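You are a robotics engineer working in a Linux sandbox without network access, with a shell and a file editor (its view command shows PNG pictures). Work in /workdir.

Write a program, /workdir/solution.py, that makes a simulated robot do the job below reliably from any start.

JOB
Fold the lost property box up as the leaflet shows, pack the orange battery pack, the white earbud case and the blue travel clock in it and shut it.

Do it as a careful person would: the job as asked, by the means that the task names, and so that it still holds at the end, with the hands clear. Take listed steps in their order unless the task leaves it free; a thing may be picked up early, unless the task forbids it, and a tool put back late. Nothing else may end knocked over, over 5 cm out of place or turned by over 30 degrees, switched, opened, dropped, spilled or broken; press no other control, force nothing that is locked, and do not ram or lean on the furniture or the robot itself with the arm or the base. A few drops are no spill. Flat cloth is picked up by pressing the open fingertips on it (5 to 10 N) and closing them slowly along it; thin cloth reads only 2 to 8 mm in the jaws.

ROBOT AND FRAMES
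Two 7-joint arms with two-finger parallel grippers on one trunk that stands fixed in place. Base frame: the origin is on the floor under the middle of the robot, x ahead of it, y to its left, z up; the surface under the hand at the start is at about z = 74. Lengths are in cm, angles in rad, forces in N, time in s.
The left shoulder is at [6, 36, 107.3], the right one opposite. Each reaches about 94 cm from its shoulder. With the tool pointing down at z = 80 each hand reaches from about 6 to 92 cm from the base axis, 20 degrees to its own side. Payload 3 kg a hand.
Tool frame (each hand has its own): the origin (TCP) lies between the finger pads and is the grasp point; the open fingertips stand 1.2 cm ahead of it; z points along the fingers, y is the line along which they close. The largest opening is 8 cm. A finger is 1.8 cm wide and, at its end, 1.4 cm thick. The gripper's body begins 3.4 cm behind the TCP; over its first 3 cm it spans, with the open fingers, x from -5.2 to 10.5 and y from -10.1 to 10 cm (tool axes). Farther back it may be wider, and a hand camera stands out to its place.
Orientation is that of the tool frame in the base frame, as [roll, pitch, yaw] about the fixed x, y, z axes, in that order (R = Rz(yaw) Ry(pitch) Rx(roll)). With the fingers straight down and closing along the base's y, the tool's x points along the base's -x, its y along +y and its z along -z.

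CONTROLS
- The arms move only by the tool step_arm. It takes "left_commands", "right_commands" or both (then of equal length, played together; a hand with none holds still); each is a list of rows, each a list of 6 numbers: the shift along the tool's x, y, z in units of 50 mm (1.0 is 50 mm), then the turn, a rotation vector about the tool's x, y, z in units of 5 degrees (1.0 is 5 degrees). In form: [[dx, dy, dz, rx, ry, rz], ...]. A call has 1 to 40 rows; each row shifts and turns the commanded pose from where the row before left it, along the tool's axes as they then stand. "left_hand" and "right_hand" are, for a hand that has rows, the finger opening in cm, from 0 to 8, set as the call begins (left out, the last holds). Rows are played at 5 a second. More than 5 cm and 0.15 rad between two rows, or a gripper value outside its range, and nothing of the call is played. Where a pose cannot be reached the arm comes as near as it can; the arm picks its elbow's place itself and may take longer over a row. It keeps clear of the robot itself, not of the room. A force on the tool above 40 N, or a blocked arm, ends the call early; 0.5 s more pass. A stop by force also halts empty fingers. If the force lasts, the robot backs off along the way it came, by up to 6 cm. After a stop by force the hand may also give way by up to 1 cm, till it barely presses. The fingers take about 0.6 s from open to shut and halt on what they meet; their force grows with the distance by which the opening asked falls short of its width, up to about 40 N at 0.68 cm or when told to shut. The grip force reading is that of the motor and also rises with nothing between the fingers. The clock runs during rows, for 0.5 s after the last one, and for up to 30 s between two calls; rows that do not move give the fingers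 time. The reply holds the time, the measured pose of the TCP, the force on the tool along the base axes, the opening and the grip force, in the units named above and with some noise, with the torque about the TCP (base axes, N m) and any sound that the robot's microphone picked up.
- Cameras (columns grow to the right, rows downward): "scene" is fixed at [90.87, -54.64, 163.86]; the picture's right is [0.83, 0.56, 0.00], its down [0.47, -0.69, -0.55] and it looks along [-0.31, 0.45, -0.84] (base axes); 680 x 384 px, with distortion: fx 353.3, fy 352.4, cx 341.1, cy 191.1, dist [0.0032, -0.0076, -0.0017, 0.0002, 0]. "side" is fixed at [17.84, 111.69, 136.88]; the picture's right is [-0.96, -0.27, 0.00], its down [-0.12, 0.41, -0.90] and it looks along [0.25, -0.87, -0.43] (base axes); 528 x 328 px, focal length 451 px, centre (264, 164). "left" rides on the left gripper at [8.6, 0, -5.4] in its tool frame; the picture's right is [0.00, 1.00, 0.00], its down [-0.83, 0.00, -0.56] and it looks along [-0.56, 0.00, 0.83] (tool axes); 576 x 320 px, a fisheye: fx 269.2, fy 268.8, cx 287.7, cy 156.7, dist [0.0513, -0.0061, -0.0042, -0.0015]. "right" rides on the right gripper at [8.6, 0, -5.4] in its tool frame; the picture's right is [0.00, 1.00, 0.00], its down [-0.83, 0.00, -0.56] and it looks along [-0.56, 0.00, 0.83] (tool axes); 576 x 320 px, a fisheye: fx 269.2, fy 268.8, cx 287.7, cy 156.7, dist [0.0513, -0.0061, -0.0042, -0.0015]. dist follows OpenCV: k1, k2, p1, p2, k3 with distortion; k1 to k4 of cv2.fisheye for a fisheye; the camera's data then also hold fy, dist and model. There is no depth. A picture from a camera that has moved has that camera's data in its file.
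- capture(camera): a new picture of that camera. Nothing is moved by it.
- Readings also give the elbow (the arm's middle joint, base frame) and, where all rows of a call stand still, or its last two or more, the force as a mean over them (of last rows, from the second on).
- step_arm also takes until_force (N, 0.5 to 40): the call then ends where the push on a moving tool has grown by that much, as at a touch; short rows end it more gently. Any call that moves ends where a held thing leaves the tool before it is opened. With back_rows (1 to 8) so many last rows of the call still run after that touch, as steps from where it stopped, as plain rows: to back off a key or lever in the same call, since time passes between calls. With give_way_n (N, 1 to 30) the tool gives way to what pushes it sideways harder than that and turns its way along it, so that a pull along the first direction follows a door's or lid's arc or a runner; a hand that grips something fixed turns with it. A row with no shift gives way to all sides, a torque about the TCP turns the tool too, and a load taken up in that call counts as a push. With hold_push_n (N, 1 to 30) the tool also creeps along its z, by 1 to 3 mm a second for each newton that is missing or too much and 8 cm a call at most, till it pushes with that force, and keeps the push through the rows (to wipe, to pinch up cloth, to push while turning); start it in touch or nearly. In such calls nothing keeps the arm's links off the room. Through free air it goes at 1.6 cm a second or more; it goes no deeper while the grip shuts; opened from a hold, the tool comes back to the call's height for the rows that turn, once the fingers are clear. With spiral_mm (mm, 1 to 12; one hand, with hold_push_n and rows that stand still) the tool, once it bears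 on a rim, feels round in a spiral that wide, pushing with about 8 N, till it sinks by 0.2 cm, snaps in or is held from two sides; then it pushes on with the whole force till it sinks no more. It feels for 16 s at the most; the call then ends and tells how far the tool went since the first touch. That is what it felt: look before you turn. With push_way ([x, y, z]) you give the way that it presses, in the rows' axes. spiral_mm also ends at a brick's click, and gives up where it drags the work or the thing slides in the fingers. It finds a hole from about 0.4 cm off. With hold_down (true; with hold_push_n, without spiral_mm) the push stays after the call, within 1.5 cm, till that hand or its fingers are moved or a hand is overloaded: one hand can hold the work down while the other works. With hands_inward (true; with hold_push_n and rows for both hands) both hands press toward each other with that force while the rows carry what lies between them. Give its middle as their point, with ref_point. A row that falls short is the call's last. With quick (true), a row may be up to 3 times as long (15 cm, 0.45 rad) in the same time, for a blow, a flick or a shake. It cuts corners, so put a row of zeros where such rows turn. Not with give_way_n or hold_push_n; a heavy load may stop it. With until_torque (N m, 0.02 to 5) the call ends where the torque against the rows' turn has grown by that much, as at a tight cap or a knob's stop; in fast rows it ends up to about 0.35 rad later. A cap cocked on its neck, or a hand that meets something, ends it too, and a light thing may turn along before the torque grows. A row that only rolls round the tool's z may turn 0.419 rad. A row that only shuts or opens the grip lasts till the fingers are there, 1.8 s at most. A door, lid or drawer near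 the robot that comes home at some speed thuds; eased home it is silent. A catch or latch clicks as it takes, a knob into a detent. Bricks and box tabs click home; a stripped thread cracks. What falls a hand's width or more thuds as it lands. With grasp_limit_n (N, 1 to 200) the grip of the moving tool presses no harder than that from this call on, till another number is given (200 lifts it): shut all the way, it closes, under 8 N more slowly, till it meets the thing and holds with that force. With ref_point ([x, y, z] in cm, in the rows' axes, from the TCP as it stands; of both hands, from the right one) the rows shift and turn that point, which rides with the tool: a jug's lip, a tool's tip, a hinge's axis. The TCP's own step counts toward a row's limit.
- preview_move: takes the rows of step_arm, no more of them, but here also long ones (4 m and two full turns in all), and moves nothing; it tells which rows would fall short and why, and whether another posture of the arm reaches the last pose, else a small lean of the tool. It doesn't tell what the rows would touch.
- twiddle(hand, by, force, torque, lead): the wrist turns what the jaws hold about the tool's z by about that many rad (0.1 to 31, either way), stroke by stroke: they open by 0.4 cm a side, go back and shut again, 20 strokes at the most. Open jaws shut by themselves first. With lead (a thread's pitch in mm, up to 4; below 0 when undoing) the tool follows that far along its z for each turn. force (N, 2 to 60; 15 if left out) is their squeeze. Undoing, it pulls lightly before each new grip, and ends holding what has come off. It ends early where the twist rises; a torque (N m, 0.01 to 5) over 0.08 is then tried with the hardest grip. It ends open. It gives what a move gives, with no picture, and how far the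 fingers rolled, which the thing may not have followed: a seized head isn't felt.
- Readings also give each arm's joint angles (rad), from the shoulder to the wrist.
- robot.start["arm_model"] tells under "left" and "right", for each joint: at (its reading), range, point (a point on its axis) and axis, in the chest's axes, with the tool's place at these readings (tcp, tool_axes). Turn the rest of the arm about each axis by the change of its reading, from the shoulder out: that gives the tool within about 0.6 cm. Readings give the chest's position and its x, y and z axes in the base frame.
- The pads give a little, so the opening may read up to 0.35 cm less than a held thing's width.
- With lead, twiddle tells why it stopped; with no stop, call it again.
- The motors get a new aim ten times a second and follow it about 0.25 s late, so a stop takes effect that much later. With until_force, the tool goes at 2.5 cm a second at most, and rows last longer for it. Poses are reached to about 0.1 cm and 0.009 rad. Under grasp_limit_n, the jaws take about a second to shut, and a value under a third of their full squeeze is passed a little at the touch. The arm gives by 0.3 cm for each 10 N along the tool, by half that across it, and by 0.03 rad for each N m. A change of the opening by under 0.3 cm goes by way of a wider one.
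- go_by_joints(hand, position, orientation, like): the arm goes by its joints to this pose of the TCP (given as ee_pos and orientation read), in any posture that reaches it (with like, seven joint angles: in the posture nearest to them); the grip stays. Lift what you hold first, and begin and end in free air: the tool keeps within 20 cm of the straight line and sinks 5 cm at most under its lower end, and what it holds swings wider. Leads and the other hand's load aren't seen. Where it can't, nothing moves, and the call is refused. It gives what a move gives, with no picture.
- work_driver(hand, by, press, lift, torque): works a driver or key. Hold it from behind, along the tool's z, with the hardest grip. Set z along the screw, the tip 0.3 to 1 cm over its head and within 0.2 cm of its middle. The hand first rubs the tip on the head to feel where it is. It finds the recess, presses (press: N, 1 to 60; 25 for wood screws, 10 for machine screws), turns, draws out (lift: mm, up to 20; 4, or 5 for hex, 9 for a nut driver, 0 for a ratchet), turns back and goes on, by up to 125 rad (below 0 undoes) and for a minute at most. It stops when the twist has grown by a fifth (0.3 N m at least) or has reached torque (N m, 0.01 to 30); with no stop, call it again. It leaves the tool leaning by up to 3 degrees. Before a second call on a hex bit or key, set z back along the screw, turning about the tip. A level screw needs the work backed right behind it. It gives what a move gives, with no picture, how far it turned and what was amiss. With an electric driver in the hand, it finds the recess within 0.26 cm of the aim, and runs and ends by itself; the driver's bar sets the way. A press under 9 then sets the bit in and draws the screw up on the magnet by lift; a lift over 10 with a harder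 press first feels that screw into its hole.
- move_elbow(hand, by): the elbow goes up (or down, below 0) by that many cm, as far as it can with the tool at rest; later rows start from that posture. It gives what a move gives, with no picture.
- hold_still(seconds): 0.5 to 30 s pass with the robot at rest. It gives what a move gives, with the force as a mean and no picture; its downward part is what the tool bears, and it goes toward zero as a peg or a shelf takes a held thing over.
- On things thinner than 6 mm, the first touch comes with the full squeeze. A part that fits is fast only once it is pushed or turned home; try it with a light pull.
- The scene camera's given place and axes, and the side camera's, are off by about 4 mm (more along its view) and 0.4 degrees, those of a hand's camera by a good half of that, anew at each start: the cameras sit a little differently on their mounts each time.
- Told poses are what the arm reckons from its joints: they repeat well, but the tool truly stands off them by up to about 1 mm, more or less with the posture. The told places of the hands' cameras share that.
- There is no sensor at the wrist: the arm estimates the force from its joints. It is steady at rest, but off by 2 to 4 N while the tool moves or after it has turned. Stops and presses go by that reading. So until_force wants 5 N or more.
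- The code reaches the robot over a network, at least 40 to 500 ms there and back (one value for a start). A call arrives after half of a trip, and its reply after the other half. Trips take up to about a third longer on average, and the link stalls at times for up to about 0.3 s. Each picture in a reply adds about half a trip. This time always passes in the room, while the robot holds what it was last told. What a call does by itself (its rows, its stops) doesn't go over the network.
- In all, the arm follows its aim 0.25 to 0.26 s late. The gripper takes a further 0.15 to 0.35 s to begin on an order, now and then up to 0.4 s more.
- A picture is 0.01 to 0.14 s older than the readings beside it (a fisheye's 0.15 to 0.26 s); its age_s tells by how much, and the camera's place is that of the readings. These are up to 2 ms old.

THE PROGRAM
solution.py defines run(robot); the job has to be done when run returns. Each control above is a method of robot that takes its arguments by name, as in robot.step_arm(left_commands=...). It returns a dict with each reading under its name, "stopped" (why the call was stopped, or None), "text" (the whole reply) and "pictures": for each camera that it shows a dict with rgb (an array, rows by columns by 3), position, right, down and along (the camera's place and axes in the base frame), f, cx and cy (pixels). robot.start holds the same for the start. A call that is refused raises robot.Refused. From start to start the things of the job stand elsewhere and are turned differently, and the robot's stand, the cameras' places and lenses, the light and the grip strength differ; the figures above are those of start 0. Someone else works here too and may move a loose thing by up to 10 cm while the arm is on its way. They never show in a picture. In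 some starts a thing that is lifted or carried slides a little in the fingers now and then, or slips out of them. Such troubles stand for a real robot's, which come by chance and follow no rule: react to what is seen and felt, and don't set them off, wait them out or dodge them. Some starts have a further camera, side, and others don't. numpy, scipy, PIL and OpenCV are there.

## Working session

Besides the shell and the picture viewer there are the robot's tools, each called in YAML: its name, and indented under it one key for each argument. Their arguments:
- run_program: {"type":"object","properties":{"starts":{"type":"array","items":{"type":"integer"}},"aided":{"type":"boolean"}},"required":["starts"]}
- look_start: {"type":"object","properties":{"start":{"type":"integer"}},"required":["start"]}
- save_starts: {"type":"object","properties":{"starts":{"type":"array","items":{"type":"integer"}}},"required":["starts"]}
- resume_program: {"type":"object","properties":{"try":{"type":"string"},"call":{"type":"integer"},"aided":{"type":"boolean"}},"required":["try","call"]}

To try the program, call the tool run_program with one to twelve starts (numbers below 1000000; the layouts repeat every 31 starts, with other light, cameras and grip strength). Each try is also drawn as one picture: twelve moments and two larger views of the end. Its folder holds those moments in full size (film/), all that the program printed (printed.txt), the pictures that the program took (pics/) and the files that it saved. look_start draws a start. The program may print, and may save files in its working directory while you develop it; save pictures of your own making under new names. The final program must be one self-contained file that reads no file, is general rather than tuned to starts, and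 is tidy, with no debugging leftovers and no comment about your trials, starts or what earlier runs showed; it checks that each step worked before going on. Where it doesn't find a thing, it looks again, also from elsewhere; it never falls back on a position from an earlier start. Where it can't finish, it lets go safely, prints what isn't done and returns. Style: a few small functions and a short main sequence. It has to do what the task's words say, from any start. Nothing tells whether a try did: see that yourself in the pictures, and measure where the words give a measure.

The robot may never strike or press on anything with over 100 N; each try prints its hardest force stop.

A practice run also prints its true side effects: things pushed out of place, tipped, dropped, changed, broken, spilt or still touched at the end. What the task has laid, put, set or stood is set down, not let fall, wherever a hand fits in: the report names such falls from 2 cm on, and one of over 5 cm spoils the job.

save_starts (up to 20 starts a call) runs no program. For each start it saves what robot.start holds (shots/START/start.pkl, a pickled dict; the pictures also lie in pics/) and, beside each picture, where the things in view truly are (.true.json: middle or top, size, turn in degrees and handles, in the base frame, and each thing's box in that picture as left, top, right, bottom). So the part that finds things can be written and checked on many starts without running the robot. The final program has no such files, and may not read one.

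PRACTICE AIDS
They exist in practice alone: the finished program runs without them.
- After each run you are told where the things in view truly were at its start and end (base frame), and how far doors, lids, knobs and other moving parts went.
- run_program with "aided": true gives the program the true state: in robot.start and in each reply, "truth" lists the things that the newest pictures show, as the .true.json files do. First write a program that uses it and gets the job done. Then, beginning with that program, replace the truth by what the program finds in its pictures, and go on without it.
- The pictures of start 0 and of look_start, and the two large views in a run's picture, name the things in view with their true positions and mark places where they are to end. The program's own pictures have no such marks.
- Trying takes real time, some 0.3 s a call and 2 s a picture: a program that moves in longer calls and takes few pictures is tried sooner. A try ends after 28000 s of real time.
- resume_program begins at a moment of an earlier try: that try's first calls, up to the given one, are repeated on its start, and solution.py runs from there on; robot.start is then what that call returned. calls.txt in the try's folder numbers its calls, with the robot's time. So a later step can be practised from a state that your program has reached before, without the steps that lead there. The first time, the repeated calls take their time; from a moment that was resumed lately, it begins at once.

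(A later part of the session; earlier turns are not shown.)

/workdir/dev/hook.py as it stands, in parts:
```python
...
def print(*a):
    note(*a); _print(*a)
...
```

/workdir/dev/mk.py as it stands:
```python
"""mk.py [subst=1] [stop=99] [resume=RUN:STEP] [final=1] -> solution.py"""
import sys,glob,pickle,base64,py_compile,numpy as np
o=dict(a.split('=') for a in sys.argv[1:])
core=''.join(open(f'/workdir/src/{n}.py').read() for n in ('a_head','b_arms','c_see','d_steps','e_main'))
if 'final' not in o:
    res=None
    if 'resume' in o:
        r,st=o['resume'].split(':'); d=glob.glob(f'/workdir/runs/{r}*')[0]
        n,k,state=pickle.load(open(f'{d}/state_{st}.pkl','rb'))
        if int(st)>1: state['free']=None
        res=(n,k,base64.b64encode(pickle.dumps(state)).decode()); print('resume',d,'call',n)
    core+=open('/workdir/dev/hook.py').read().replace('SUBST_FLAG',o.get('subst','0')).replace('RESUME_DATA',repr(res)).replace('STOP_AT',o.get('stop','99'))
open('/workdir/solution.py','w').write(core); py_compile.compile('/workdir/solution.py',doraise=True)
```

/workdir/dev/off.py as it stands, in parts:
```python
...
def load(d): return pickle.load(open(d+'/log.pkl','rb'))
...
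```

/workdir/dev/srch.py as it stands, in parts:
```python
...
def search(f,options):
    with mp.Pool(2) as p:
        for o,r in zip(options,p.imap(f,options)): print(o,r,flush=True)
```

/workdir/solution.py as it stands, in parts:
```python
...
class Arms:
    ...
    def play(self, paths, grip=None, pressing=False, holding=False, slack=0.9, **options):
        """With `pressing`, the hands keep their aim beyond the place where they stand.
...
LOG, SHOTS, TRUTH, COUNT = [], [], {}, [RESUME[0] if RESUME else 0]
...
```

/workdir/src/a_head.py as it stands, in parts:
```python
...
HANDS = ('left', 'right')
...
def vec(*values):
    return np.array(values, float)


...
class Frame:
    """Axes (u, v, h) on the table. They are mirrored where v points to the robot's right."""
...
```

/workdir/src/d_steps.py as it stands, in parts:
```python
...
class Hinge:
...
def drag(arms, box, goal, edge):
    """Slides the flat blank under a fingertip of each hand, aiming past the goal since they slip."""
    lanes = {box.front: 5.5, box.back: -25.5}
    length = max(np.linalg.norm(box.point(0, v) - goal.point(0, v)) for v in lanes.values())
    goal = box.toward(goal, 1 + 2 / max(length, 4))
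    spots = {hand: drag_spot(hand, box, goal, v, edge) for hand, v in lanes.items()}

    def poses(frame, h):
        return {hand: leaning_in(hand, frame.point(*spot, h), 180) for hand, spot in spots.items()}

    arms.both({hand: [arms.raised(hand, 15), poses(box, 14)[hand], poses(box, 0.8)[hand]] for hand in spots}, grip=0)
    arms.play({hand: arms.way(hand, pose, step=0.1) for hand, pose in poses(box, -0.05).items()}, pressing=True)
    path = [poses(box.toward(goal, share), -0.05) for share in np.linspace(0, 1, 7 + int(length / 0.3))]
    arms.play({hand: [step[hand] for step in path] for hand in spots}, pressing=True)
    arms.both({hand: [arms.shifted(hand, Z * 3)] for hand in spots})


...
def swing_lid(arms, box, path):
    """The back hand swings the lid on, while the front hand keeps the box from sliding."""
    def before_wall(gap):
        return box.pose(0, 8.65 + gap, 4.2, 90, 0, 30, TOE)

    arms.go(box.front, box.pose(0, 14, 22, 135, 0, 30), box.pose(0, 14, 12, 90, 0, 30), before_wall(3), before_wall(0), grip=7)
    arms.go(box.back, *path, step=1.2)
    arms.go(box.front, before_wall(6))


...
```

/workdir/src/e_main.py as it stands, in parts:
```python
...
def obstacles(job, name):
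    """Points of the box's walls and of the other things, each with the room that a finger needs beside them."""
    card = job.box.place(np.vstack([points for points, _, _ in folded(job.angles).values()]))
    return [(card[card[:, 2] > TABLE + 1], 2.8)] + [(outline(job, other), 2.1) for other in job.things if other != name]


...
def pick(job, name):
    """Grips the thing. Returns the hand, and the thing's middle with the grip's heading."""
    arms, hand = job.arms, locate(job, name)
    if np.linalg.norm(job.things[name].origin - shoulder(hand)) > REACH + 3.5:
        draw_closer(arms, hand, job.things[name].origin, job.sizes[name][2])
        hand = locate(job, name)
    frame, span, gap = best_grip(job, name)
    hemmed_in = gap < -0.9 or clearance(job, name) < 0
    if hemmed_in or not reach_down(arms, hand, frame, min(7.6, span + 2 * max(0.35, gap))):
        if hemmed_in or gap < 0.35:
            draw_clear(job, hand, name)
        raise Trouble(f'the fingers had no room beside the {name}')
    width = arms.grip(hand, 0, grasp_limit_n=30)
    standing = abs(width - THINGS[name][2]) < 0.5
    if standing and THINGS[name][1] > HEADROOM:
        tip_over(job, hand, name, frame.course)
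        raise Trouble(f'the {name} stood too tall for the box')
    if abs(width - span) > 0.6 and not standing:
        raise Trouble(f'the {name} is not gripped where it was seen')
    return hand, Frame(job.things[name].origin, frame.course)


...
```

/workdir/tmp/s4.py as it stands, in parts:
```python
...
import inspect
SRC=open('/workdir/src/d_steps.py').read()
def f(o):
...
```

View /workdir/tmp/a.png

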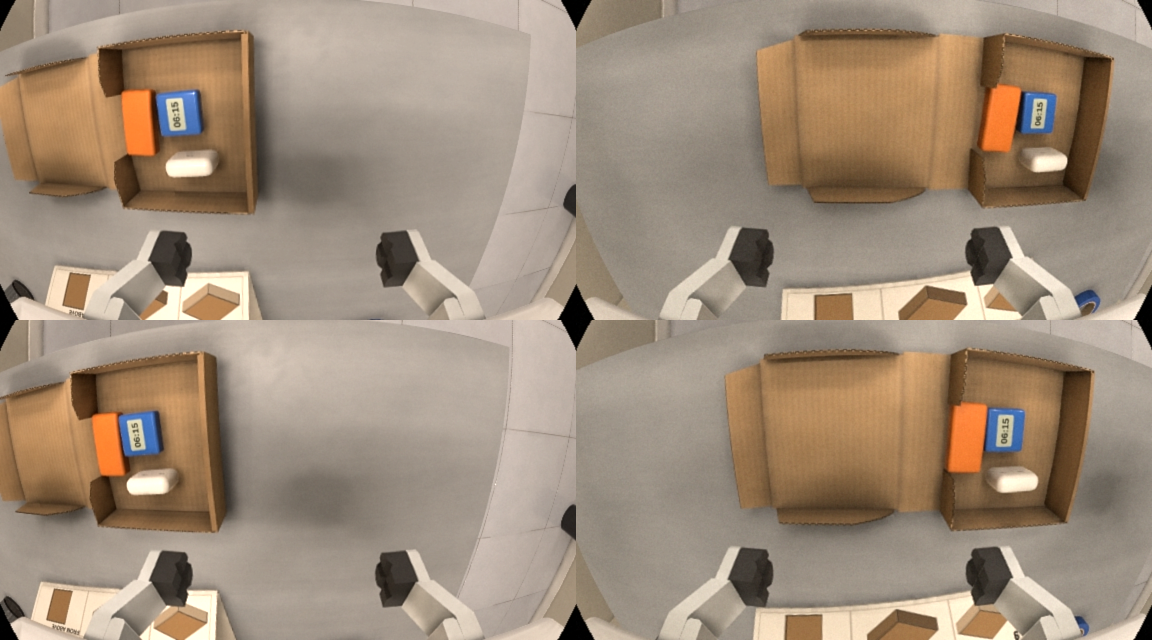

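```bash
cd /workdir && cat > tmp/w7.py <<'EOF'
exec(open('/workdir/dev/off.py').read())
out=[]
for d in sorted(glob.glob('runs/0[4-7]*')):
    try: LOG,SHOTS=load(d)
    except Exception: continue
    seq=[(n,tag,r,a) for n,tag,name,a,r in LOG if 'lift_lid' in tag and r.get('truth')]
    def box(r):
        b={x['name']:x for x in r['truth']}.get('lost property box'); return b and vec(*b['centre'][:2],b['yaw'])
    pre=[x for x in seq if not x[1].endswith('swing_lid')]
    if len(pre)<8: continue
    bs=[box(x[2]) for x in pre[:8]]
    if any(b is None for b in bs): continue
    sg=np.sign(bs[0][1])
    h='left' if sg>0 else 'right'
    out.append((round((bs[7][1]-bs[0][1])*sg,1),round((bs[4][1]-bs[0][1])*sg,1),d[5:8]+d[13:],pre[3][2][h+'_gripper_width']))
print(sorted(out,reverse=True))
EOF
python3 tmp/w7.py
```

```text
[(3.3, 2.2, '070t209', 0.73), (1.0, 1.0, '048t84', 0.16), (1.0, 1.0, '041t64', 0.18), (0.9, 0.9, '070t208', 0.18), (0.9, 0.9, '051t92', 0.19), (0.9, 0.9, '051t86', 0.15), (0.9, 0.9, '041t71', 0.16), (0.9, 0.9, '041t68', 0.16), (0.9, -0.9, '055t130', 0.17), (0.8, 0.8, '048t83', 0.17), (0.8, 0.8, '048t82', 0.16), (0.8, 0.8, '048t81', 0.17), (0.8, 0.8, '045t76', 0.16), (0.8, 0.8, '045t75', 0.17), (0.7, 0.7, '051t89', 0.15), (0.7, 0.7, '045t73', 0.16), (0.7, 0.6, '041t70', 0.15), (0.6, 0.6, '070t203', 0.18), (0.6, 0.6, '052t96', 0.16), (0.6, 0.6, '050t78', 0.17), (0.6, 0.4, '052t118', 0.16), (0.5, 0.5, '070t205', 0.15), (0.5, 0.5, '045t95', 0.15), (0.4, 0.4, '051t90', 0.14), (0.3, 0.3, '069t207', 0.15), (0.3, 0.3, '051t91', 0.18), (0.1, 0.1, '045t77', 0.17), (0.1, 0.1, '041t67', 0.17), (0.0, 0.0, '052t111', 0.16), (-0.1, 0.0, '048t79', 0.16), (-0.1, -0.1, '052t105', 0.17), (-0.1, -0.1, '041t69', 0.16), (-0.2, -0.1, '051t85', 0.17), (-0.4, -0.4, '045t72', 0.18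)]
```

```bash
cd /workdir && python3 - <<'EOF'
p='src/e_main.py'; s=open(p).read()
s=s.replace("TABLE + 1], 2.8)]","TABLE + 1], 3.4)]")
s=s.replace("hemmed_in = gap < -0.9 or","hemmed_in = gap < -1.4 or")
s=s.replace("if hemmed_in or gap < 0.35:","if hemmed_in or gap < 1.5:")
open(p,'w').write(s)
p='src/d_steps.py'; s=open(p).read()
s=s.replace("before_wall(3), before_wall(0)","before_wall(5), before_wall(0)")
open(p,'w').write(s)
EOF
cat > tmp/w8.py <<'EOF'
exec(open('/workdir/dev/off.py').read())
for d in ('runs/069_start203','runs/069_start209','runs/070_start205'):
    LOG,SHOTS=load(d); print(d)
    k=[i for i,l in enumerate(LOG) if 'drag' in l[1] and l[4].get('stopped')][0]
    for n,tag,name,a,r in LOG[k-2:k+1]:
        print(' ',n,len(a['left_commands']),*[f"{h[0]} {np.array(r[h+'_ee_pos'])} Fz {r[h+'_wrist_force'][2]}" for h in HANDS],'row',np.array(a['left_commands'][0][:3])*5,'q',np.array(r['left_joint angles']))
EOF
python3 tmp/w8.py
```

```text
runs/069_start203
  57 9 l [61.04 27.57 75.41] Fz 7.6 r [60.24 -3.44 75.47] Fz 6.8 row [-0.01  0.    0.1 ] q [ 0.07  0.61  0.07  2.15 -0.1   0.39  0.22]
  58 40 l [58.76 16.31 75.4 ] Fz 7.9 r [ 58.27 -14.65  75.47] Fz 5.9 row [0. 0. 0.] q [ 0.28  0.62  0.07  2.13 -0.1   0.4   0.43]
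  59 40 l [58.5  15.69 75.42] Fz 1.6 r [ 58.16 -15.29  75.48] Fz 5.9 row [ 0.06 -0.29  0.  ] q [ 0.29  0.62  0.07  2.12 -0.1   0.4   0.44]
runs/069_start209
  34 10 l [70.57 16.99 75.47] Fz 5.4 r [ 68.   -13.77  75.45] Fz 7.7 row [0.01 0.   0.09] q [ 0.27  0.84  0.02  1.67 -0.01  0.63  0.29]
  35 40 l [66.23  6.13 75.48] Fz 9.6 r [ 65.62 -24.69  75.45] Fz 7.5 row [0. 0. 0.] q [ 0.44  0.84  0.02  1.67 -0.03  0.63  0.48]
  36 26 l [64.24  1.09 75.48] Fz 0.8 r [ 64.52 -29.78  75.46] Fz 3.1 row [ 0.11 -0.28  0.  ] q [ 0.52  0.86  0.02  1.63 -0.03  0.65  0.56]
runs/070_start205
  60 40 l [61.42 20.   75.48] Fz 9.5 r [ 53.78 -10.16  75.42] Fz 5.1 row [0. 0. 0.] q [ 0.27  0.64  0.01  2.08 -0.01  0.43  0.29]
  61 40 l [58.17  9.6  75.47] Fz 11.4 r [ 54.95 -21.21  75.42] Fz 8.4 row [ 0.08 -0.25  0.  ] q [ 0.46  0.66  0.01  2.04 -0.02  0.44  0.48]
  62 31 l [57.28  7.21 75.47] Fz 2.8 r [ 55.23 -23.84  75.43] Fz 0.4 row [ 0.08 -0.26  0.  ] q [ 0.5   0.66  0.01  2.03 -0.02  0.45  0.52]
```

```bash
cd /workdir && cat > tmp/w9.py <<'EOF'
exec(open('/workdir/dev/off.py').read())
import collections
tot=collections.Counter(); bad=collections.Counter()
for d in sorted(glob.glob('runs/04[89]*')+glob.glob('runs/0[5-7]*')):
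    try: LOG,SHOTS=load(d)
    except Exception: continue
    k=0
    for i,(n,tag,name,a,r) in enumerate(LOG):
        rows=a.get('left_commands') if tag.endswith('drag') else None
        slide=rows is not None and 'left_hand' not in a and len(rows)>1 and np.hypot(*rows[1][:2])*5>0.1 and abs(rows[1][2])*5<0.1 or (rows is not None and k and len(rows)==1)
        if not slide: k=0; continue
        m=len(rows)
        if r['stopped']:
            m=int(re.search(r'row (\d+)',r['stopped'])[1]); bad[k]+=1
            t={x['name']:x for x in r.get('truth') or []}.get('lost property box')
            b=t and Frame(t['centre'],t['yaw']-90)
            print(d[5:],'chunk',k,r['stopped'][11:35],b and (vec(*r['left_ee_pos'])-b.origin)@b.axes)
        tot[k]+=m; k+=1
print('rows per chunk index',dict(tot),'stops',dict(bad))
EOF
python3 tmp/w9.py
```

```text
048_start79 chunk 0 row 12 (left hand): the  [5.52 5.17 1.45]
069_start203 chunk 1 row 4 (left hand): the f [4.12 3.51 1.42]
069_start209 chunk 1 row 20 (left hand): the  [1.75 3.69 1.48]
070_start205 chunk 2 row 11 (left hand): the  [2.16 3.23 1.47]
rows per chunk index {0: 1922, 1: 822, 2: 211} stops {0: 1, 1: 2, 2: 1}
```

```bash
cd /workdir && python3 - <<'EOF'
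p='src/d_steps.py'; s=open(p).read()
old="arms.play({hand: [step[hand] for step in path] for hand in spots}, pressing=True)"
assert old in s
s=s.replace(old,"arms.play({hand: [step[hand] for step in path] for hand in spots}, pressing=True, until_force=20)")
open(p,'w').write(s)
EOF
python3 dev/mk.py final=1 && cp solution.py tmp/final_v3.py && rm -rf src_bak_v3 && cp -r src src_bak_v3 && awk 'length>132' solution.py | wc -l; python3 -m pyflakes solution.py 2>/dev/null; grep -c "" solution.py; grep -n "truth\|pickle\|open(" solution.py
```

```text
0
1529
```

run_program:
  starts: [172,174,176,177,178]

```text
start 172: the program ran to its end; ended at 267 s after 132 calls; force stops 0; side effects: none; picture: runs/071_start172/film.png
truly, at the start (base frame, cm): lost property box middle [54.9, 22.2, 74.1], turned 178.0 degrees; orange battery pack middle [56.8, -19.7, 75.0], turned -45.0 degrees; lost property box inside top [54.9, 22.1, 74.2], turned 178.0 degrees; white earbud case middle [45.7, -11.0, 75.3], turned -26.0 degrees; blue travel clock middle [62.6, 52.6, 74.9], turned -34.0 degrees; lost property box right front ear middle [43.1, 33.8, 74.1], turned to -0.0 degrees (shut 90.0, open 0.0); lost property box inner wall middle [55.4, 38.9, 74.1], turned to -0.0 degrees (shut 90.0, open 0.0); lost property box wall top middle [55.4, 36.1, 74.1], turned to -0.0 degrees (shut 90.0, open 0.0); lost property box right lid wing middle [43.0, 0.4, 74.1], turned to 0.0 degrees (shut 90.0, open 0.0); lost property box front wall middle [55.3, 33.3, 74.1], turned to -0.0 degrees (shut 90.0, open 0.0); lost property box lid middle [54.3, 0.5, 74.1], turned to 0.0 degrees (shut 90.0, open 0.0); lost property box lid flap middle [54.0, -9.8, 74.1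], turned to -0.0 degrees (shut 90.0, open 0.0); lost property box right side middle [42.7, 22.6, 74.1], turned to 0.0 degrees (shut 90.0, open 0.0); lost property box back wall middle [54.6, 11.2, 74.1], turned to -0.0 degrees (shut 90.0, open 0.0); lost property box right back ear middle [42.5, 11.6, 74.1], turned to 0.0 degrees (shut 90.0, open 0.0); lost property box left lid wing middle [65.6, -0.2, 74.1], turned to 0.0 degrees (shut 90.0, open 0.0)
truly, at the end (base frame, cm): lost property box middle [52.7, 5.2, 74.1], turned 178.0 degrees; orange battery pack middle [70.6, -23.7, 75.0], turned 0.0 degrees; lost property box inside top [52.7, 5.0, 74.2], turned 178.0 degrees; white earbud case middle [46.7, -41.5, 75.1], turned 2.0 degrees; blue travel clock middle [62.6, 52.6, 74.9], turned -34.0 degrees; lost property box inner wall middle [53.4, 21.9, 74.1], turned to -0.0 degrees (shut 90.0, open 0.0); lost property box wall top middle [53.3, 19.1, 74.1], turned to -0.0 degrees (shut 90.0, open 0.0); lost property box lid middle [51.8, -16.6, 74.1], turned to -0.0 degrees (shut 90.0, open 0.0); lost property box back wall middle [52.2, -5.9, 74.1], turned to 0.0 degrees (shut 90.0, open 0.0); lost property box front wall middle [53.2, 16.2, 74.1], turned to 0.0 degrees (shut 90.0, open 0.0); lost property box left lid wing middle [63.1, -17.4, 74.1], turned to 0.1 degrees (shut 90.0, open 0.0); lost property box left back ear middle [64.4, -6.3, 74.1], turned to 0.0 degrees (shut 90.0, open 0.0); lost property box left front ear middle [65.4, 15.8, 74.1], turned to 0.0 degrees (shut 90.0, open 0.0); lost property box right lid wing middle [40.5, -16.5, 74.1], turned to 0.1 degrees (shut 90.0, open 0.0); lost property box lid flap middle [51.3, -26.9, 74.1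], turned to 0.1 degrees (shut 90.0, open 0.0); lost property box right back ear middle [40.1, -5.3, 74.1], turned to 0.1 degrees (shut 90.0, open 0.0)
truly, parts that move: lost property box right front ear turns from 90 (shut) to 0 (open) degrees: -0 at the start, -0 to -0 on the way, 0 at the end; lost property box inner wall turns from 90 (shut) to 0 (open) degrees: -0 at the start, -0 to -0 on the way, -0 at the end; lost property box wall top turns from 90 (shut) to 0 (open) degrees: -0 at the start, -0 to -0 on the way, -0 at the end; lost property box right lid wing turns from 90 (shut) to 0 (open) degrees: 0 at the start, 0 to 0.1 on the way, 0.1 at the end; lost property box front wall turns from 90 (shut) to 0 (open) degrees: -0 at the start, -0 to -0 on the way, 0 at the end; lost property box lid turns from 90 (shut) to 0 (open) degrees: 0 at the start, 0 to 0 on the way, -0 at the end; lost property box lid flap turns from 90 (shut) to 0 (open) degrees: -0 at the start, -0 to 0.1 on the way, 0.1 at the end; lost property box right side turns from 90 (shut) to 0 (open) degrees: 0 at the start, 0 to 0 on the way, 0 at the end
Stopped: could not slide the blank to the edge. Not done: bringing the blank to the edge, the sides, the ears, the front wall, the back wall and the flap, the wings, packing, shutting the lid.

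start 174: the program ran to its end; ended at 1116 s after 508 calls; force stops 0; side effects: none; picture: runs/071_start174/film.png
truly, at the start (base frame, cm): lost property box middle [56.9, 26.9, 74.1], turned 157.0 degrees; orange battery pack middle [62.6, -27.1, 75.0], turned 130.0 degrees; lost property box inside top [56.9, 26.8, 74.2], turned 157.0 degrees; white earbud case middle [46.5, -20.5, 75.1], turned 141.0 degrees; blue travel clock middle [49.2, 51.2, 74.9], turned 51.0 degrees; lost property box right side middle [45.6, 31.6, 74.1], turned to 0.0 degrees (shut 90.0, open 0.0); lost property box right front ear middle [50.0, 41.9, 74.1], turned to -0.0 degrees (shut 90.0, open 0.0); lost property box right back ear middle [41.4, 21.4, 74.1], turned to 0.0 degrees (shut 90.0, open 0.0); lost property box left lid wing middle [58.8, 2.1, 74.1], turned to 0.0 degrees (shut 90.0, open 0.0); lost property box lid flap middle [44.6, -2.7, 74.1], turned to 0.0 degrees (shut 90.0, open 0.0); lost property box front wall middle [61.2, 37.1, 74.1], turned to -0.0 degrees (shut 90.0, open 0.0); lost property box back wall middle [52.6, 16.7, 74.1], turned to -0.0 degrees (shut 90.0, open 0.0); lost property box wall top middle [62.3, 39.7, 74.1], turned to -0.0 degrees (shut 90.0, open 0.0); lost property box lid middle [48.5, 6.8, 74.1], turned to 0.0 degrees (shut 90.0, open 0.0); lost property box inner wall middle [63.3, 42.3, 74.1], turned to -0.0 degrees (shut 90.0, open 0.0); lost property box right lid wing middle [37.9, 10.8, 74.1], turned to 0.0 degrees (shut 90.0, open 0.0)
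truly, at the end (base frame, cm): lost property box middle [53.6, 17.0, 74.1], turned -180.0 degrees; orange battery pack middle [53.8, 12.2, 75.2], turned -176.0 degrees; lost property box inside top [53.6, 16.9, 74.2], turned -180.0 degrees; white earbud case middle [58.3, 19.2, 75.3], turned -178.0 degrees; blue travel clock middle [49.0, 18.9, 75.1], turned 92.0 degrees; lost property box wall top middle [53.5, 25.3, 79.3], turned to 86.9 degrees (shut 90.0, open 0.0); lost property box back wall middle [53.6, 8.4, 76.7], turned to 87.7 degrees (shut 90.0, open 0.0); lost property box front wall middle [53.5, 25.5, 76.7], turned to 89.5 degrees (shut 90.0, open 0.0); lost property box lid flap middle [53.5, 24.6, 77.0], turned to 87.4 degrees (shut 90.0, open 0.0); lost property box inner wall middle [53.5, 25.0, 76.8], turned to 92.3 degrees (shut 90.0, open 0.0); lost property box left front ear middle [60.2, 25.3, 76.7], turned to 89.6 degrees (shut 90.0, open 0.0); lost property box left back ear middle [60.5, 8.8, 76.7], turned to 89.5 degrees (shut 90.0, open 0.0); lost property box right front ear middle [46.8, 25.2, 76.7], turned to 89.6 degrees (shut 90.0, open 0.0); lost property box right back ear middle [46.8, 8.7, 76.7], turned to 89.5 degrees (shut 90.0, open 0.0); lost property box lid middle [53.6, 16.4, 79.3], turned to 92.5 degrees (shut 90.0, open 0.0); lost property box left lid wing middle [62.7, 16.9, 77.2], turned to 93.8 degrees (shut 90.0, open 0.0)
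truly, parts that move: lost property box right side turns from 90 (shut) to 0 (open) degrees: 0 at the start, 0 to 157.1 on the way, 89.9 at the end; lost property box right front ear turns from 90 (shut) to 0 (open) degrees: -0 at the start, -51.4 to 142.8 on the way, 89.6 at the end; lost property box right back ear turns from 90 (shut) to 0 (open) degrees: 0 at the start, -56.7 to 157.4 on the way, 89.5 at the end; lost property box left lid wing turns from 90 (shut) to 0 (open) degrees: 0 at the start, -0.1 to 160.4 on the way, 93.8 at the end; lost property box lid flap turns from 90 (shut) to 0 (open) degrees: 0 at the start, -1.2 to 120.1 on the way, 87.4 at the end; lost property box front wall turns from 90 (shut) to 0 (open) degrees: -0 at the start, -0 to 90.6 on the way, 89.5 at the end; lost property box back wall turns from 90 (shut) to 0 (open) degrees: -0 at the start, -0.9 to 90.5 on the way, 87.7 at the end; lost property box wall top turns from 90 (shut) to 0 (open) degrees: -0 at the start, -0 to 99.3 on the way, 86.9 at the end
The box is folded, packed and shut.

start 176: the program ran to its end; ended at 1065 s after 491 calls; force stops 0; side effects: none; picture: runs/071_start176/film.png
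truly, at the start (base frame, cm): lost property box middle [59.8, 8.2, 74.1], turned 154.0 degrees; orange battery pack middle [53.0, -25.7, 75.2], turned -113.0 degrees; lost property box inside top [59.8, 8.1, 74.2], turned 154.0 degrees; white earbud case middle [75.5, -40.5, 75.1], turned 144.0 degrees; blue travel clock middle [64.0, 36.5, 74.9], turned 149.0 degrees; lost property box left lid wing middle [60.2, -16.7, 74.1], turned to 0.0 degrees (shut 90.0, open 0.0); lost property box lid flap middle [45.7, -20.6, 74.1], turned to -0.0 degrees (shut 90.0, open 0.0); lost property box lid middle [50.2, -11.4, 74.1], turned to -0.0 degrees (shut 90.0, open 0.0); lost property box right front ear middle [53.8, 23.5, 74.1], turned to -0.0 degrees (shut 90.0, open 0.0); lost property box right side middle [48.9, 13.6, 74.1], turned to -0.0 degrees (shut 90.0, open 0.0); lost property box left back ear middle [65.9, -7.1, 74.1], turned to 0.0 degrees (shut 90.0, open 0.0); lost property box back wall middle [54.9, -1.8, 74.1], turned to -0.0 degrees (shut 90.0, open 0.0); lost property box right lid wing middle [39.9, -6.7, 74.1], turned to 0.0 degrees (shut 90.0, open 0.0); lost property box front wall middle [64.7, 18.1, 74.1], turned to -0.0 degrees (shut 90.0, open 0.0); lost property box wall top middle [66.0, 20.6, 74.1], turned to -0.0 degrees (shut 90.0, open 0.0); lost property box right back ear middle [44.0, 3.7, 74.1], turned to 0.0 degrees (shut 90.0, open 0.0)
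truly, at the end (base frame, cm): lost property box middle [58.8, 16.7, 74.1], turned -179.0 degrees; orange battery pack middle [58.9, 11.8, 75.2], turned -178.0 degrees; lost property box inside top [58.8, 16.6, 74.2], turned -179.0 degrees; white earbud case middle [63.4, 18.7, 75.3], turned -178.0 degrees; blue travel clock middle [54.0, 18.6, 75.1], turned -179.0 degrees; lost property box wall top middle [58.6, 25.0, 79.3], turned to 87.1 degrees (shut 90.0, open 0.0); lost property box front wall middle [58.6, 25.2, 76.7], turned to 89.5 degrees (shut 90.0, open 0.0); lost property box back wall middle [59.0, 8.2, 76.7], turned to 87.7 degrees (shut 90.0, open 0.0); lost property box inner wall middle [58.6, 24.7, 76.8], turned to 92.1 degrees (shut 90.0, open 0.0); lost property box lid flap middle [58.6, 24.4, 76.9], turned to 87.0 degrees (shut 90.0, open 0.0); lost property box left front ear middle [65.3, 25.1, 76.7], turned to 89.6 degrees (shut 90.0, open 0.0); lost property box left back ear middle [65.8, 8.6, 76.7], turned to 89.5 degrees (shut 90.0, open 0.0); lost property box right front ear middle [51.9, 24.9, 76.7], turned to 89.6 degrees (shut 90.0, open 0.0); lost property box right back ear middle [52.1, 8.4, 76.7], turned to 89.5 degrees (shut 90.0, open 0.0); lost property box lid middle [58.8, 16.2, 79.2], turned to 92.9 degrees (shut 90.0, open 0.0); lost property box left lid wing middle [67.9, 16.7, 77.1], turned to 94.2 degrees (shut 90.0, open 0.0)
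truly, parts that move: lost property box left lid wing turns from 90 (shut) to 0 (open) degrees: 0 at the start, -0.1 to 161 on the way, 94.2 at the end; lost property box lid flap turns from 90 (shut) to 0 (open) degrees: -0 at the start, -0.2 to 119.4 on the way, 87 at the end; lost property box lid turns from 90 (shut) to 0 (open) degrees: -0 at the start, -0.4 to 92.9 on the way, 92.9 at the end; lost property box right front ear turns from 90 (shut) to 0 (open) degrees: -0 at the start, -38.6 to 141.7 on the way, 89.6 at the end; lost property box right side turns from 90 (shut) to 0 (open) degrees: -0 at the start, -0 to 153.5 on the way, 89.6 at the end; lost property box left back ear turns from 90 (shut) to 0 (open) degrees: 0 at the start, -47.7 to 160.2 on the way, 89.5 at the end; lost property box back wall turns from 90 (shut) to 0 (open) degrees: -0 at the start, -1.5 to 90.5 on the way, 87.7 at the end; lost property box right lid wing turns from 90 (shut) to 0 (open) degrees: 0 at the start, 0 to 156.8 on the way, 91.7 at the end
The box is folded, packed and shut.

start 177: the program ran to its end; ended at 1086 s after 472 calls; force stops 0; side effects: none; picture: runs/071_start177/film.png
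truly, at the start (base frame, cm): lost property box middle [61.5, -7.3, 74.1], turned 168.0 degrees; orange battery pack middle [79.6, -39.5, 75.0], turned 87.0 degrees; lost property box inside top [61.5, -7.4, 74.2], turned 168.0 degrees; white earbud case middle [75.6, -49.5, 75.1], turned -176.0 degrees; blue travel clock middle [63.0, 19.4, 74.9], turned 110.0 degrees; lost property box right front ear middle [51.9, 6.1, 74.1], turned to -0.0 degrees (shut 90.0, open 0.0); lost property box inner wall middle [65.0, 9.1, 74.1], turned to -0.0 degrees (shut 90.0, open 0.0); lost property box wall top middle [64.4, 6.3, 74.1], turned to -0.0 degrees (shut 90.0, open 0.0); lost property box front wall middle [63.8, 3.6, 74.1], turned to -0.0 degrees (shut 90.0, open 0.0); lost property box right side middle [49.6, -4.8, 74.1], turned to 0.0 degrees (shut 90.0, open 0.0); lost property box right lid wing middle [46.0, -26.6, 74.1], turned to 0.0 degrees (shut 90.0, open 0.0); lost property box lid flap middle [55.0, -38.7, 74.1], turned to 0.0 degrees (shut 90.0, open 0.0); lost property box lid middle [57.1, -28.6, 74.1], turned to 0.0 degrees (shut 90.0, open 0.0); lost property box left front ear middle [75.7, 1.2, 74.1], turned to -0.0 degrees (shut 90.0, open 0.0); lost property box right back ear middle [47.4, -15.6, 74.1], turned to 0.0 degrees (shut 90.0, open 0.0); lost property box left side middle [73.5, -9.8, 74.1], turned to 0.0 degrees (shut 90.0, open 0.0)
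truly, at the end (base frame, cm): lost property box middle [54.4, 17.0, 74.1], turned -178.0 degrees; orange battery pack middle [54.6, 12.3, 75.2], turned 1.0 degrees; lost property box inside top [54.4, 16.8, 74.2], turned -178.0 degrees; white earbud case middle [58.9, 19.1, 75.3], turned -175.0 degrees; blue travel clock middle [49.8, 19.0, 75.1], turned 92.0 degrees; lost property box wall top middle [54.2, 25.2, 79.3], turned to 86.2 degrees (shut 90.0, open 0.0); lost property box front wall middle [54.2, 25.4, 76.7], turned to 89.5 degrees (shut 90.0, open 0.0); lost property box back wall middle [54.7, 8.4, 76.7], turned to 87.7 degrees (shut 90.0, open 0.0); lost property box lid flap middle [54.2, 24.6, 77.0], turned to 87.3 degrees (shut 90.0, open 0.0); lost property box inner wall middle [54.2, 24.9, 76.8], turned to 93.0 degrees (shut 90.0, open 0.0); lost property box left front ear middle [60.8, 25.4, 76.6], turned to 89.6 degrees (shut 90.0, open 0.0); lost property box left back ear middle [61.4, 8.9, 76.6], turned to 89.5 degrees (shut 90.0, open 0.0); lost property box right front ear middle [47.5, 25.0, 76.7], turned to 89.6 degrees (shut 90.0, open 0.0); lost property box right back ear middle [47.8, 8.5, 76.7], turned to 89.5 degrees (shut 90.0, open 0.0); lost property box lid middle [54.4, 16.4, 79.3], turned to 92.5 degrees (shut 90.0, open 0.0); lost property box left lid wing middle [63.5, 17.0, 77.2], turned to 93.6 degrees (shut 90.0, open 0.0)
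truly, parts that move: lost property box right front ear turns from 90 (shut) to 0 (open) degrees: -0 at the start, -44.9 to 140.9 on the way, 89.6 at the end; lost property box inner wall turns from 90 (shut) to 0 (open) degrees: -0 at the start, -0.2 to 107 on the way, 93 at the end; lost property box wall top turns from 90 (shut) to 0 (open) degrees: -0 at the start, -0.2 to 99.9 on the way, 86.2 at the end; lost property box front wall turns from 90 (shut) to 0 (open) degrees: -0 at the start, -1 to 90.7 on the way, 89.5 at the end; lost property box right side turns from 90 (shut) to 0 (open) degrees: 0 at the start, 0 to 155 on the way, 89.8 at the end; lost property box right lid wing turns from 90 (shut) to 0 (open) degrees: 0 at the start, 0 to 156.7 on the way, 91.8 at the end; lost property box lid flap turns from 90 (shut) to 0 (open) degrees: 0 at the start, -1.3 to 120.1 on the way, 87.3 at the end; lost property box lid turns from 90 (shut) to 0 (open) degrees: 0 at the start, -1.1 to 92.5 on the way, 92.5 at the end
The box is folded, packed and shut.

start 178: the program ran to its end; ended at 1110 s after 475 calls; force stops 0; side effects: none; picture: runs/071_start178/film.png
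truly, at the start (base frame, cm): lost property box middle [66.0, 11.9, 74.1], turned 175.0 degrees; orange battery pack middle [66.5, -32.1, 75.0], turned -96.0 degrees; lost property box inside top [65.9, 11.8, 74.2], turned 175.0 degrees; white earbud case middle [61.7, -44.6, 75.1], turned 113.0 degrees; blue travel clock middle [74.6, 37.9, 74.9], turned -145.0 degrees; lost property box right front ear middle [54.7, 24.0, 74.1], turned to -0.0 degrees (shut 90.0, open 0.0); lost property box right side middle [53.8, 12.9, 74.1], turned to 0.0 degrees (shut 90.0, open 0.0); lost property box front wall middle [66.8, 22.9, 74.1], turned to -0.0 degrees (shut 90.0, open 0.0); lost property box wall top middle [67.1, 25.8, 74.1], turned to -0.0 degrees (shut 90.0, open 0.0); lost property box inner wall middle [67.3, 28.5, 74.1], turned to -0.0 degrees (shut 90.0, open 0.0); lost property box right back ear middle [52.9, 1.9, 74.1], turned to 0.0 degrees (shut 90.0, open 0.0); lost property box lid flap middle [63.4, -20.1, 74.1], turned to 0.0 degrees (shut 90.0, open 0.0); lost property box back wall middle [65.1, 0.9, 74.1], turned to -0.0 degrees (shut 90.0, open 0.0); lost property box left front ear middle [79.0, 22.0, 74.1], turned to -0.0 degrees (shut 90.0, open 0.0); lost property box lid middle [64.2, -9.8, 74.1], turned to 0.0 degrees (shut 90.0, open 0.0); lost property box left side middle [78.1, 10.9, 74.1], turned to 0.0 degrees (shut 90.0, open 0.0)
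truly, at the end (base frame, cm): lost property box middle [64.4, 16.5, 74.1], turned -179.0 degrees; orange battery pack middle [64.5, 11.5, 75.2], turned -176.0 degrees; lost property box inside top [64.4, 16.3, 74.2], turned -179.0 degrees; white earbud case middle [68.9, 18.3, 75.3], turned -179.0 degrees; blue travel clock middle [59.8, 18.1, 75.1], turned -179.0 degrees; lost property box wall top middle [64.2, 24.7, 79.3], turned to 85.5 degrees (shut 90.0, open 0.0); lost property box back wall middle [64.6, 7.9, 76.7], turned to 87.7 degrees (shut 90.0, open 0.0); lost property box lid flap middle [64.2, 24.1, 77.1], turned to 87.6 degrees (shut 90.0, open 0.0); lost property box front wall middle [64.2, 24.9, 76.7], turned to 89.5 degrees (shut 90.0, open 0.0); lost property box inner wall middle [64.2, 24.4, 76.8], turned to 93.7 degrees (shut 90.0, open 0.0); lost property box left front ear middle [70.9, 24.8, 76.7], turned to 89.6 degrees (shut 90.0, open 0.0); lost property box left back ear middle [71.4, 8.4, 76.6], turned to 89.5 degrees (shut 90.0, open 0.0); lost property box right front ear middle [57.6, 24.6, 76.7], turned to 89.6 degrees (shut 90.0, open 0.0); lost property box right back ear middle [57.7, 8.1, 76.7], turned to 89.5 degrees (shut 90.0, open 0.0); lost property box lid middle [64.4, 15.9, 79.3], turned to 92.2 degrees (shut 90.0, open 0.0); lost property box left lid wing middle [73.5, 16.5, 77.3], turned to 95.4 degrees (shut 90.0, open 0.0)
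truly, parts that move: lost property box right front ear turns from 90 (shut) to 0 (open) degrees: -0 at the start, -50.3 to 141.3 on the way, 89.6 at the end; lost property box right side turns from 90 (shut) to 0 (open) degrees: 0 at the start, 0 to 156.2 on the way, 89.8 at the end; lost property box front wall turns from 90 (shut) to 0 (open) degrees: -0 at the start, -0 to 90.6 on the way, 89.5 at the end; lost property box wall top turns from 90 (shut) to 0 (open) degrees: -0 at the start, -0 to 100.4 on the way, 85.5 at the end; lost property box inner wall turns from 90 (shut) to 0 (open) degrees: -0 at the start, -0 to 105.7 on the way, 93.7 at the end; lost property box right back ear turns from 90 (shut) to 0 (open) degrees: 0 at the start, -54.1 to 159.4 on the way, 89.5 at the end; lost property box lid flap turns from 90 (shut) to 0 (open) degrees: 0 at the start, 0 to 119.4 on the way, 87.6 at the end; lost property box back wall turns from 90 (shut) to 0 (open) degrees: -0 at the start, -0.2 to 90.5 on the way, 87.7 at the end
The box is folded, packed and shut.
```

```bash
cd /workdir
ls runs/071_start172; sed -n '48,132p' runs/071_start172/calls.txt | cut -c1-110 | awk '{printf "%s | ", $0} NR%5==0{print ""}'
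```

```text
calls.txt
film
film.png
pics
printed.txt
solution.py
48 103.0 s step_arm | 49 105.9 s step_arm | 50 107.3 s step_arm | 51 109.4 s step_arm | 52 111.7 s step_arm | 
53 113.1 s hold_still | 54 113.4 s capture | 55 114.9 s hold_still | 56 115.2 s capture | 57 120.3 s step_arm | 
58 123.0 s step_arm | 59 126.4 s step_arm | 60 127.9 s step_arm | 61 130.0 s step_arm | 62 132.3 s step_arm | 
63 133.7 s hold_still | 64 134.1 s capture | 65 135.6 s hold_still | 66 136.0 s capture | 67 140.9 s step_arm | 
68 143.6 s step_arm | 69 146.3 s step_arm | 70 147.8 s step_arm | 71 149.8 s step_arm | 72 152.1 s step_arm | 
73 153.4 s hold_still | 74 153.8 s capture | 75 155.2 s hold_still | 76 155.6 s capture | 77 160.6 s step_arm | 
78 163.3 s step_arm | 79 166.7 s step_arm | 80 168.1 s step_arm | 81 170.2 s step_arm | 82 172.4 s step_arm | 
83 173.8 s hold_still | 84 174.1 s capture | 85 175.6 s hold_still | 86 175.9 s capture | 87 180.8 s step_arm | 
88 183.5 s step_arm | 89 186.6 s step_arm | 90 188.0 s step_arm | 91 190.1 s step_arm | 92 192.3 s step_arm | 
93 193.6 s hold_still | 94 193.9 s capture | 95 195.4 s hold_still | 96 195.8 s capture | 97 201.2 s step_arm | 
98 203.9 s step_arm | 99 205.5 s step_arm | 100 206.9 s step_arm | 101 208.9 s step_arm | 102 211.0 s step_arm | 
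103 212.3 s hold_still | 104 212.6 s capture | 105 214.1 s hold_still | 106 214.5 s capture | 107 219.2 s step_arm | 
108 222.1 s step_arm | 109 224.4 s step_arm | 110 225.9 s step_arm | 111 227.9 s step_arm | 112 230.3 s step_arm | 
113 231.7 s hold_still | 114 232.0 s capture | 115 233.6 s hold_still | 116 233.9 s capture | 117 239.1 s step_arm | 
118 241.8 s step_arm | 119 247.2 s step_arm | 120 248.6 s step_arm | 121 250.8 s step_arm | 122 253.4 s step_arm | 
123 254.7 s hold_still | 124 255.0 s capture | 125 256.6 s hold_still | 126 256.9 s capture | 127 259.0 s step_arm | 
128 260.9 s step_arm | 129 262.0 s step_arm | 130 263.8 s step_arm | 131 265.9 s step_arm | 132 266.9 s step_arm | 
```

```bash
cd /workdir && grep -n "until_force" src/*.py && grep -n "tries=8" src/*.py && wc -l solution.py src/*.py && diff solution.py tmp/final_v3.py && echo same
```

```text
src/b_arms.py:74:        Returns whether it ended at a touch that `until_force` asked for.
src/d_steps.py:64:    arms.play({hand: up[::-1]}, until_force=20)
src/d_steps.py:124:    arms.play({hand: [step[hand] for step in path] for hand in spots}, pressing=True, until_force=20)
src/d_steps.py:364:    arms.go(hand, box.pose(0, 5.8, 5.35, 90), step=0.2, until_force=20)
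src/e_main.py:215:    if arms.go(hand, leaning_in(hand, middle + Z * 1.2, cam), step=0.3, until_force=6):
src/e_main.py:228:    arms.go(hand, *stroke, step=0.4, until_force=15)
src/e_main.py:236:    if arms.go(hand, low, step=0.4, until_force=12):
src/e_main.py:277:        arms.go(hand, over(frame, h), step=0.3, holding=True, until_force=12)
src/e_main.py:393:        job.achieve('slide the blank to the edge', lambda _: drag(job.arms, job.box, goal, job.edge), is_there, tries=8)
  1529 solution.py
   120 src/a_head.py
   149 src/b_arms.py
   348 src/c_see.py
   366 src/d_steps.py
   546 src/e_main.py
  3058 total
same
```

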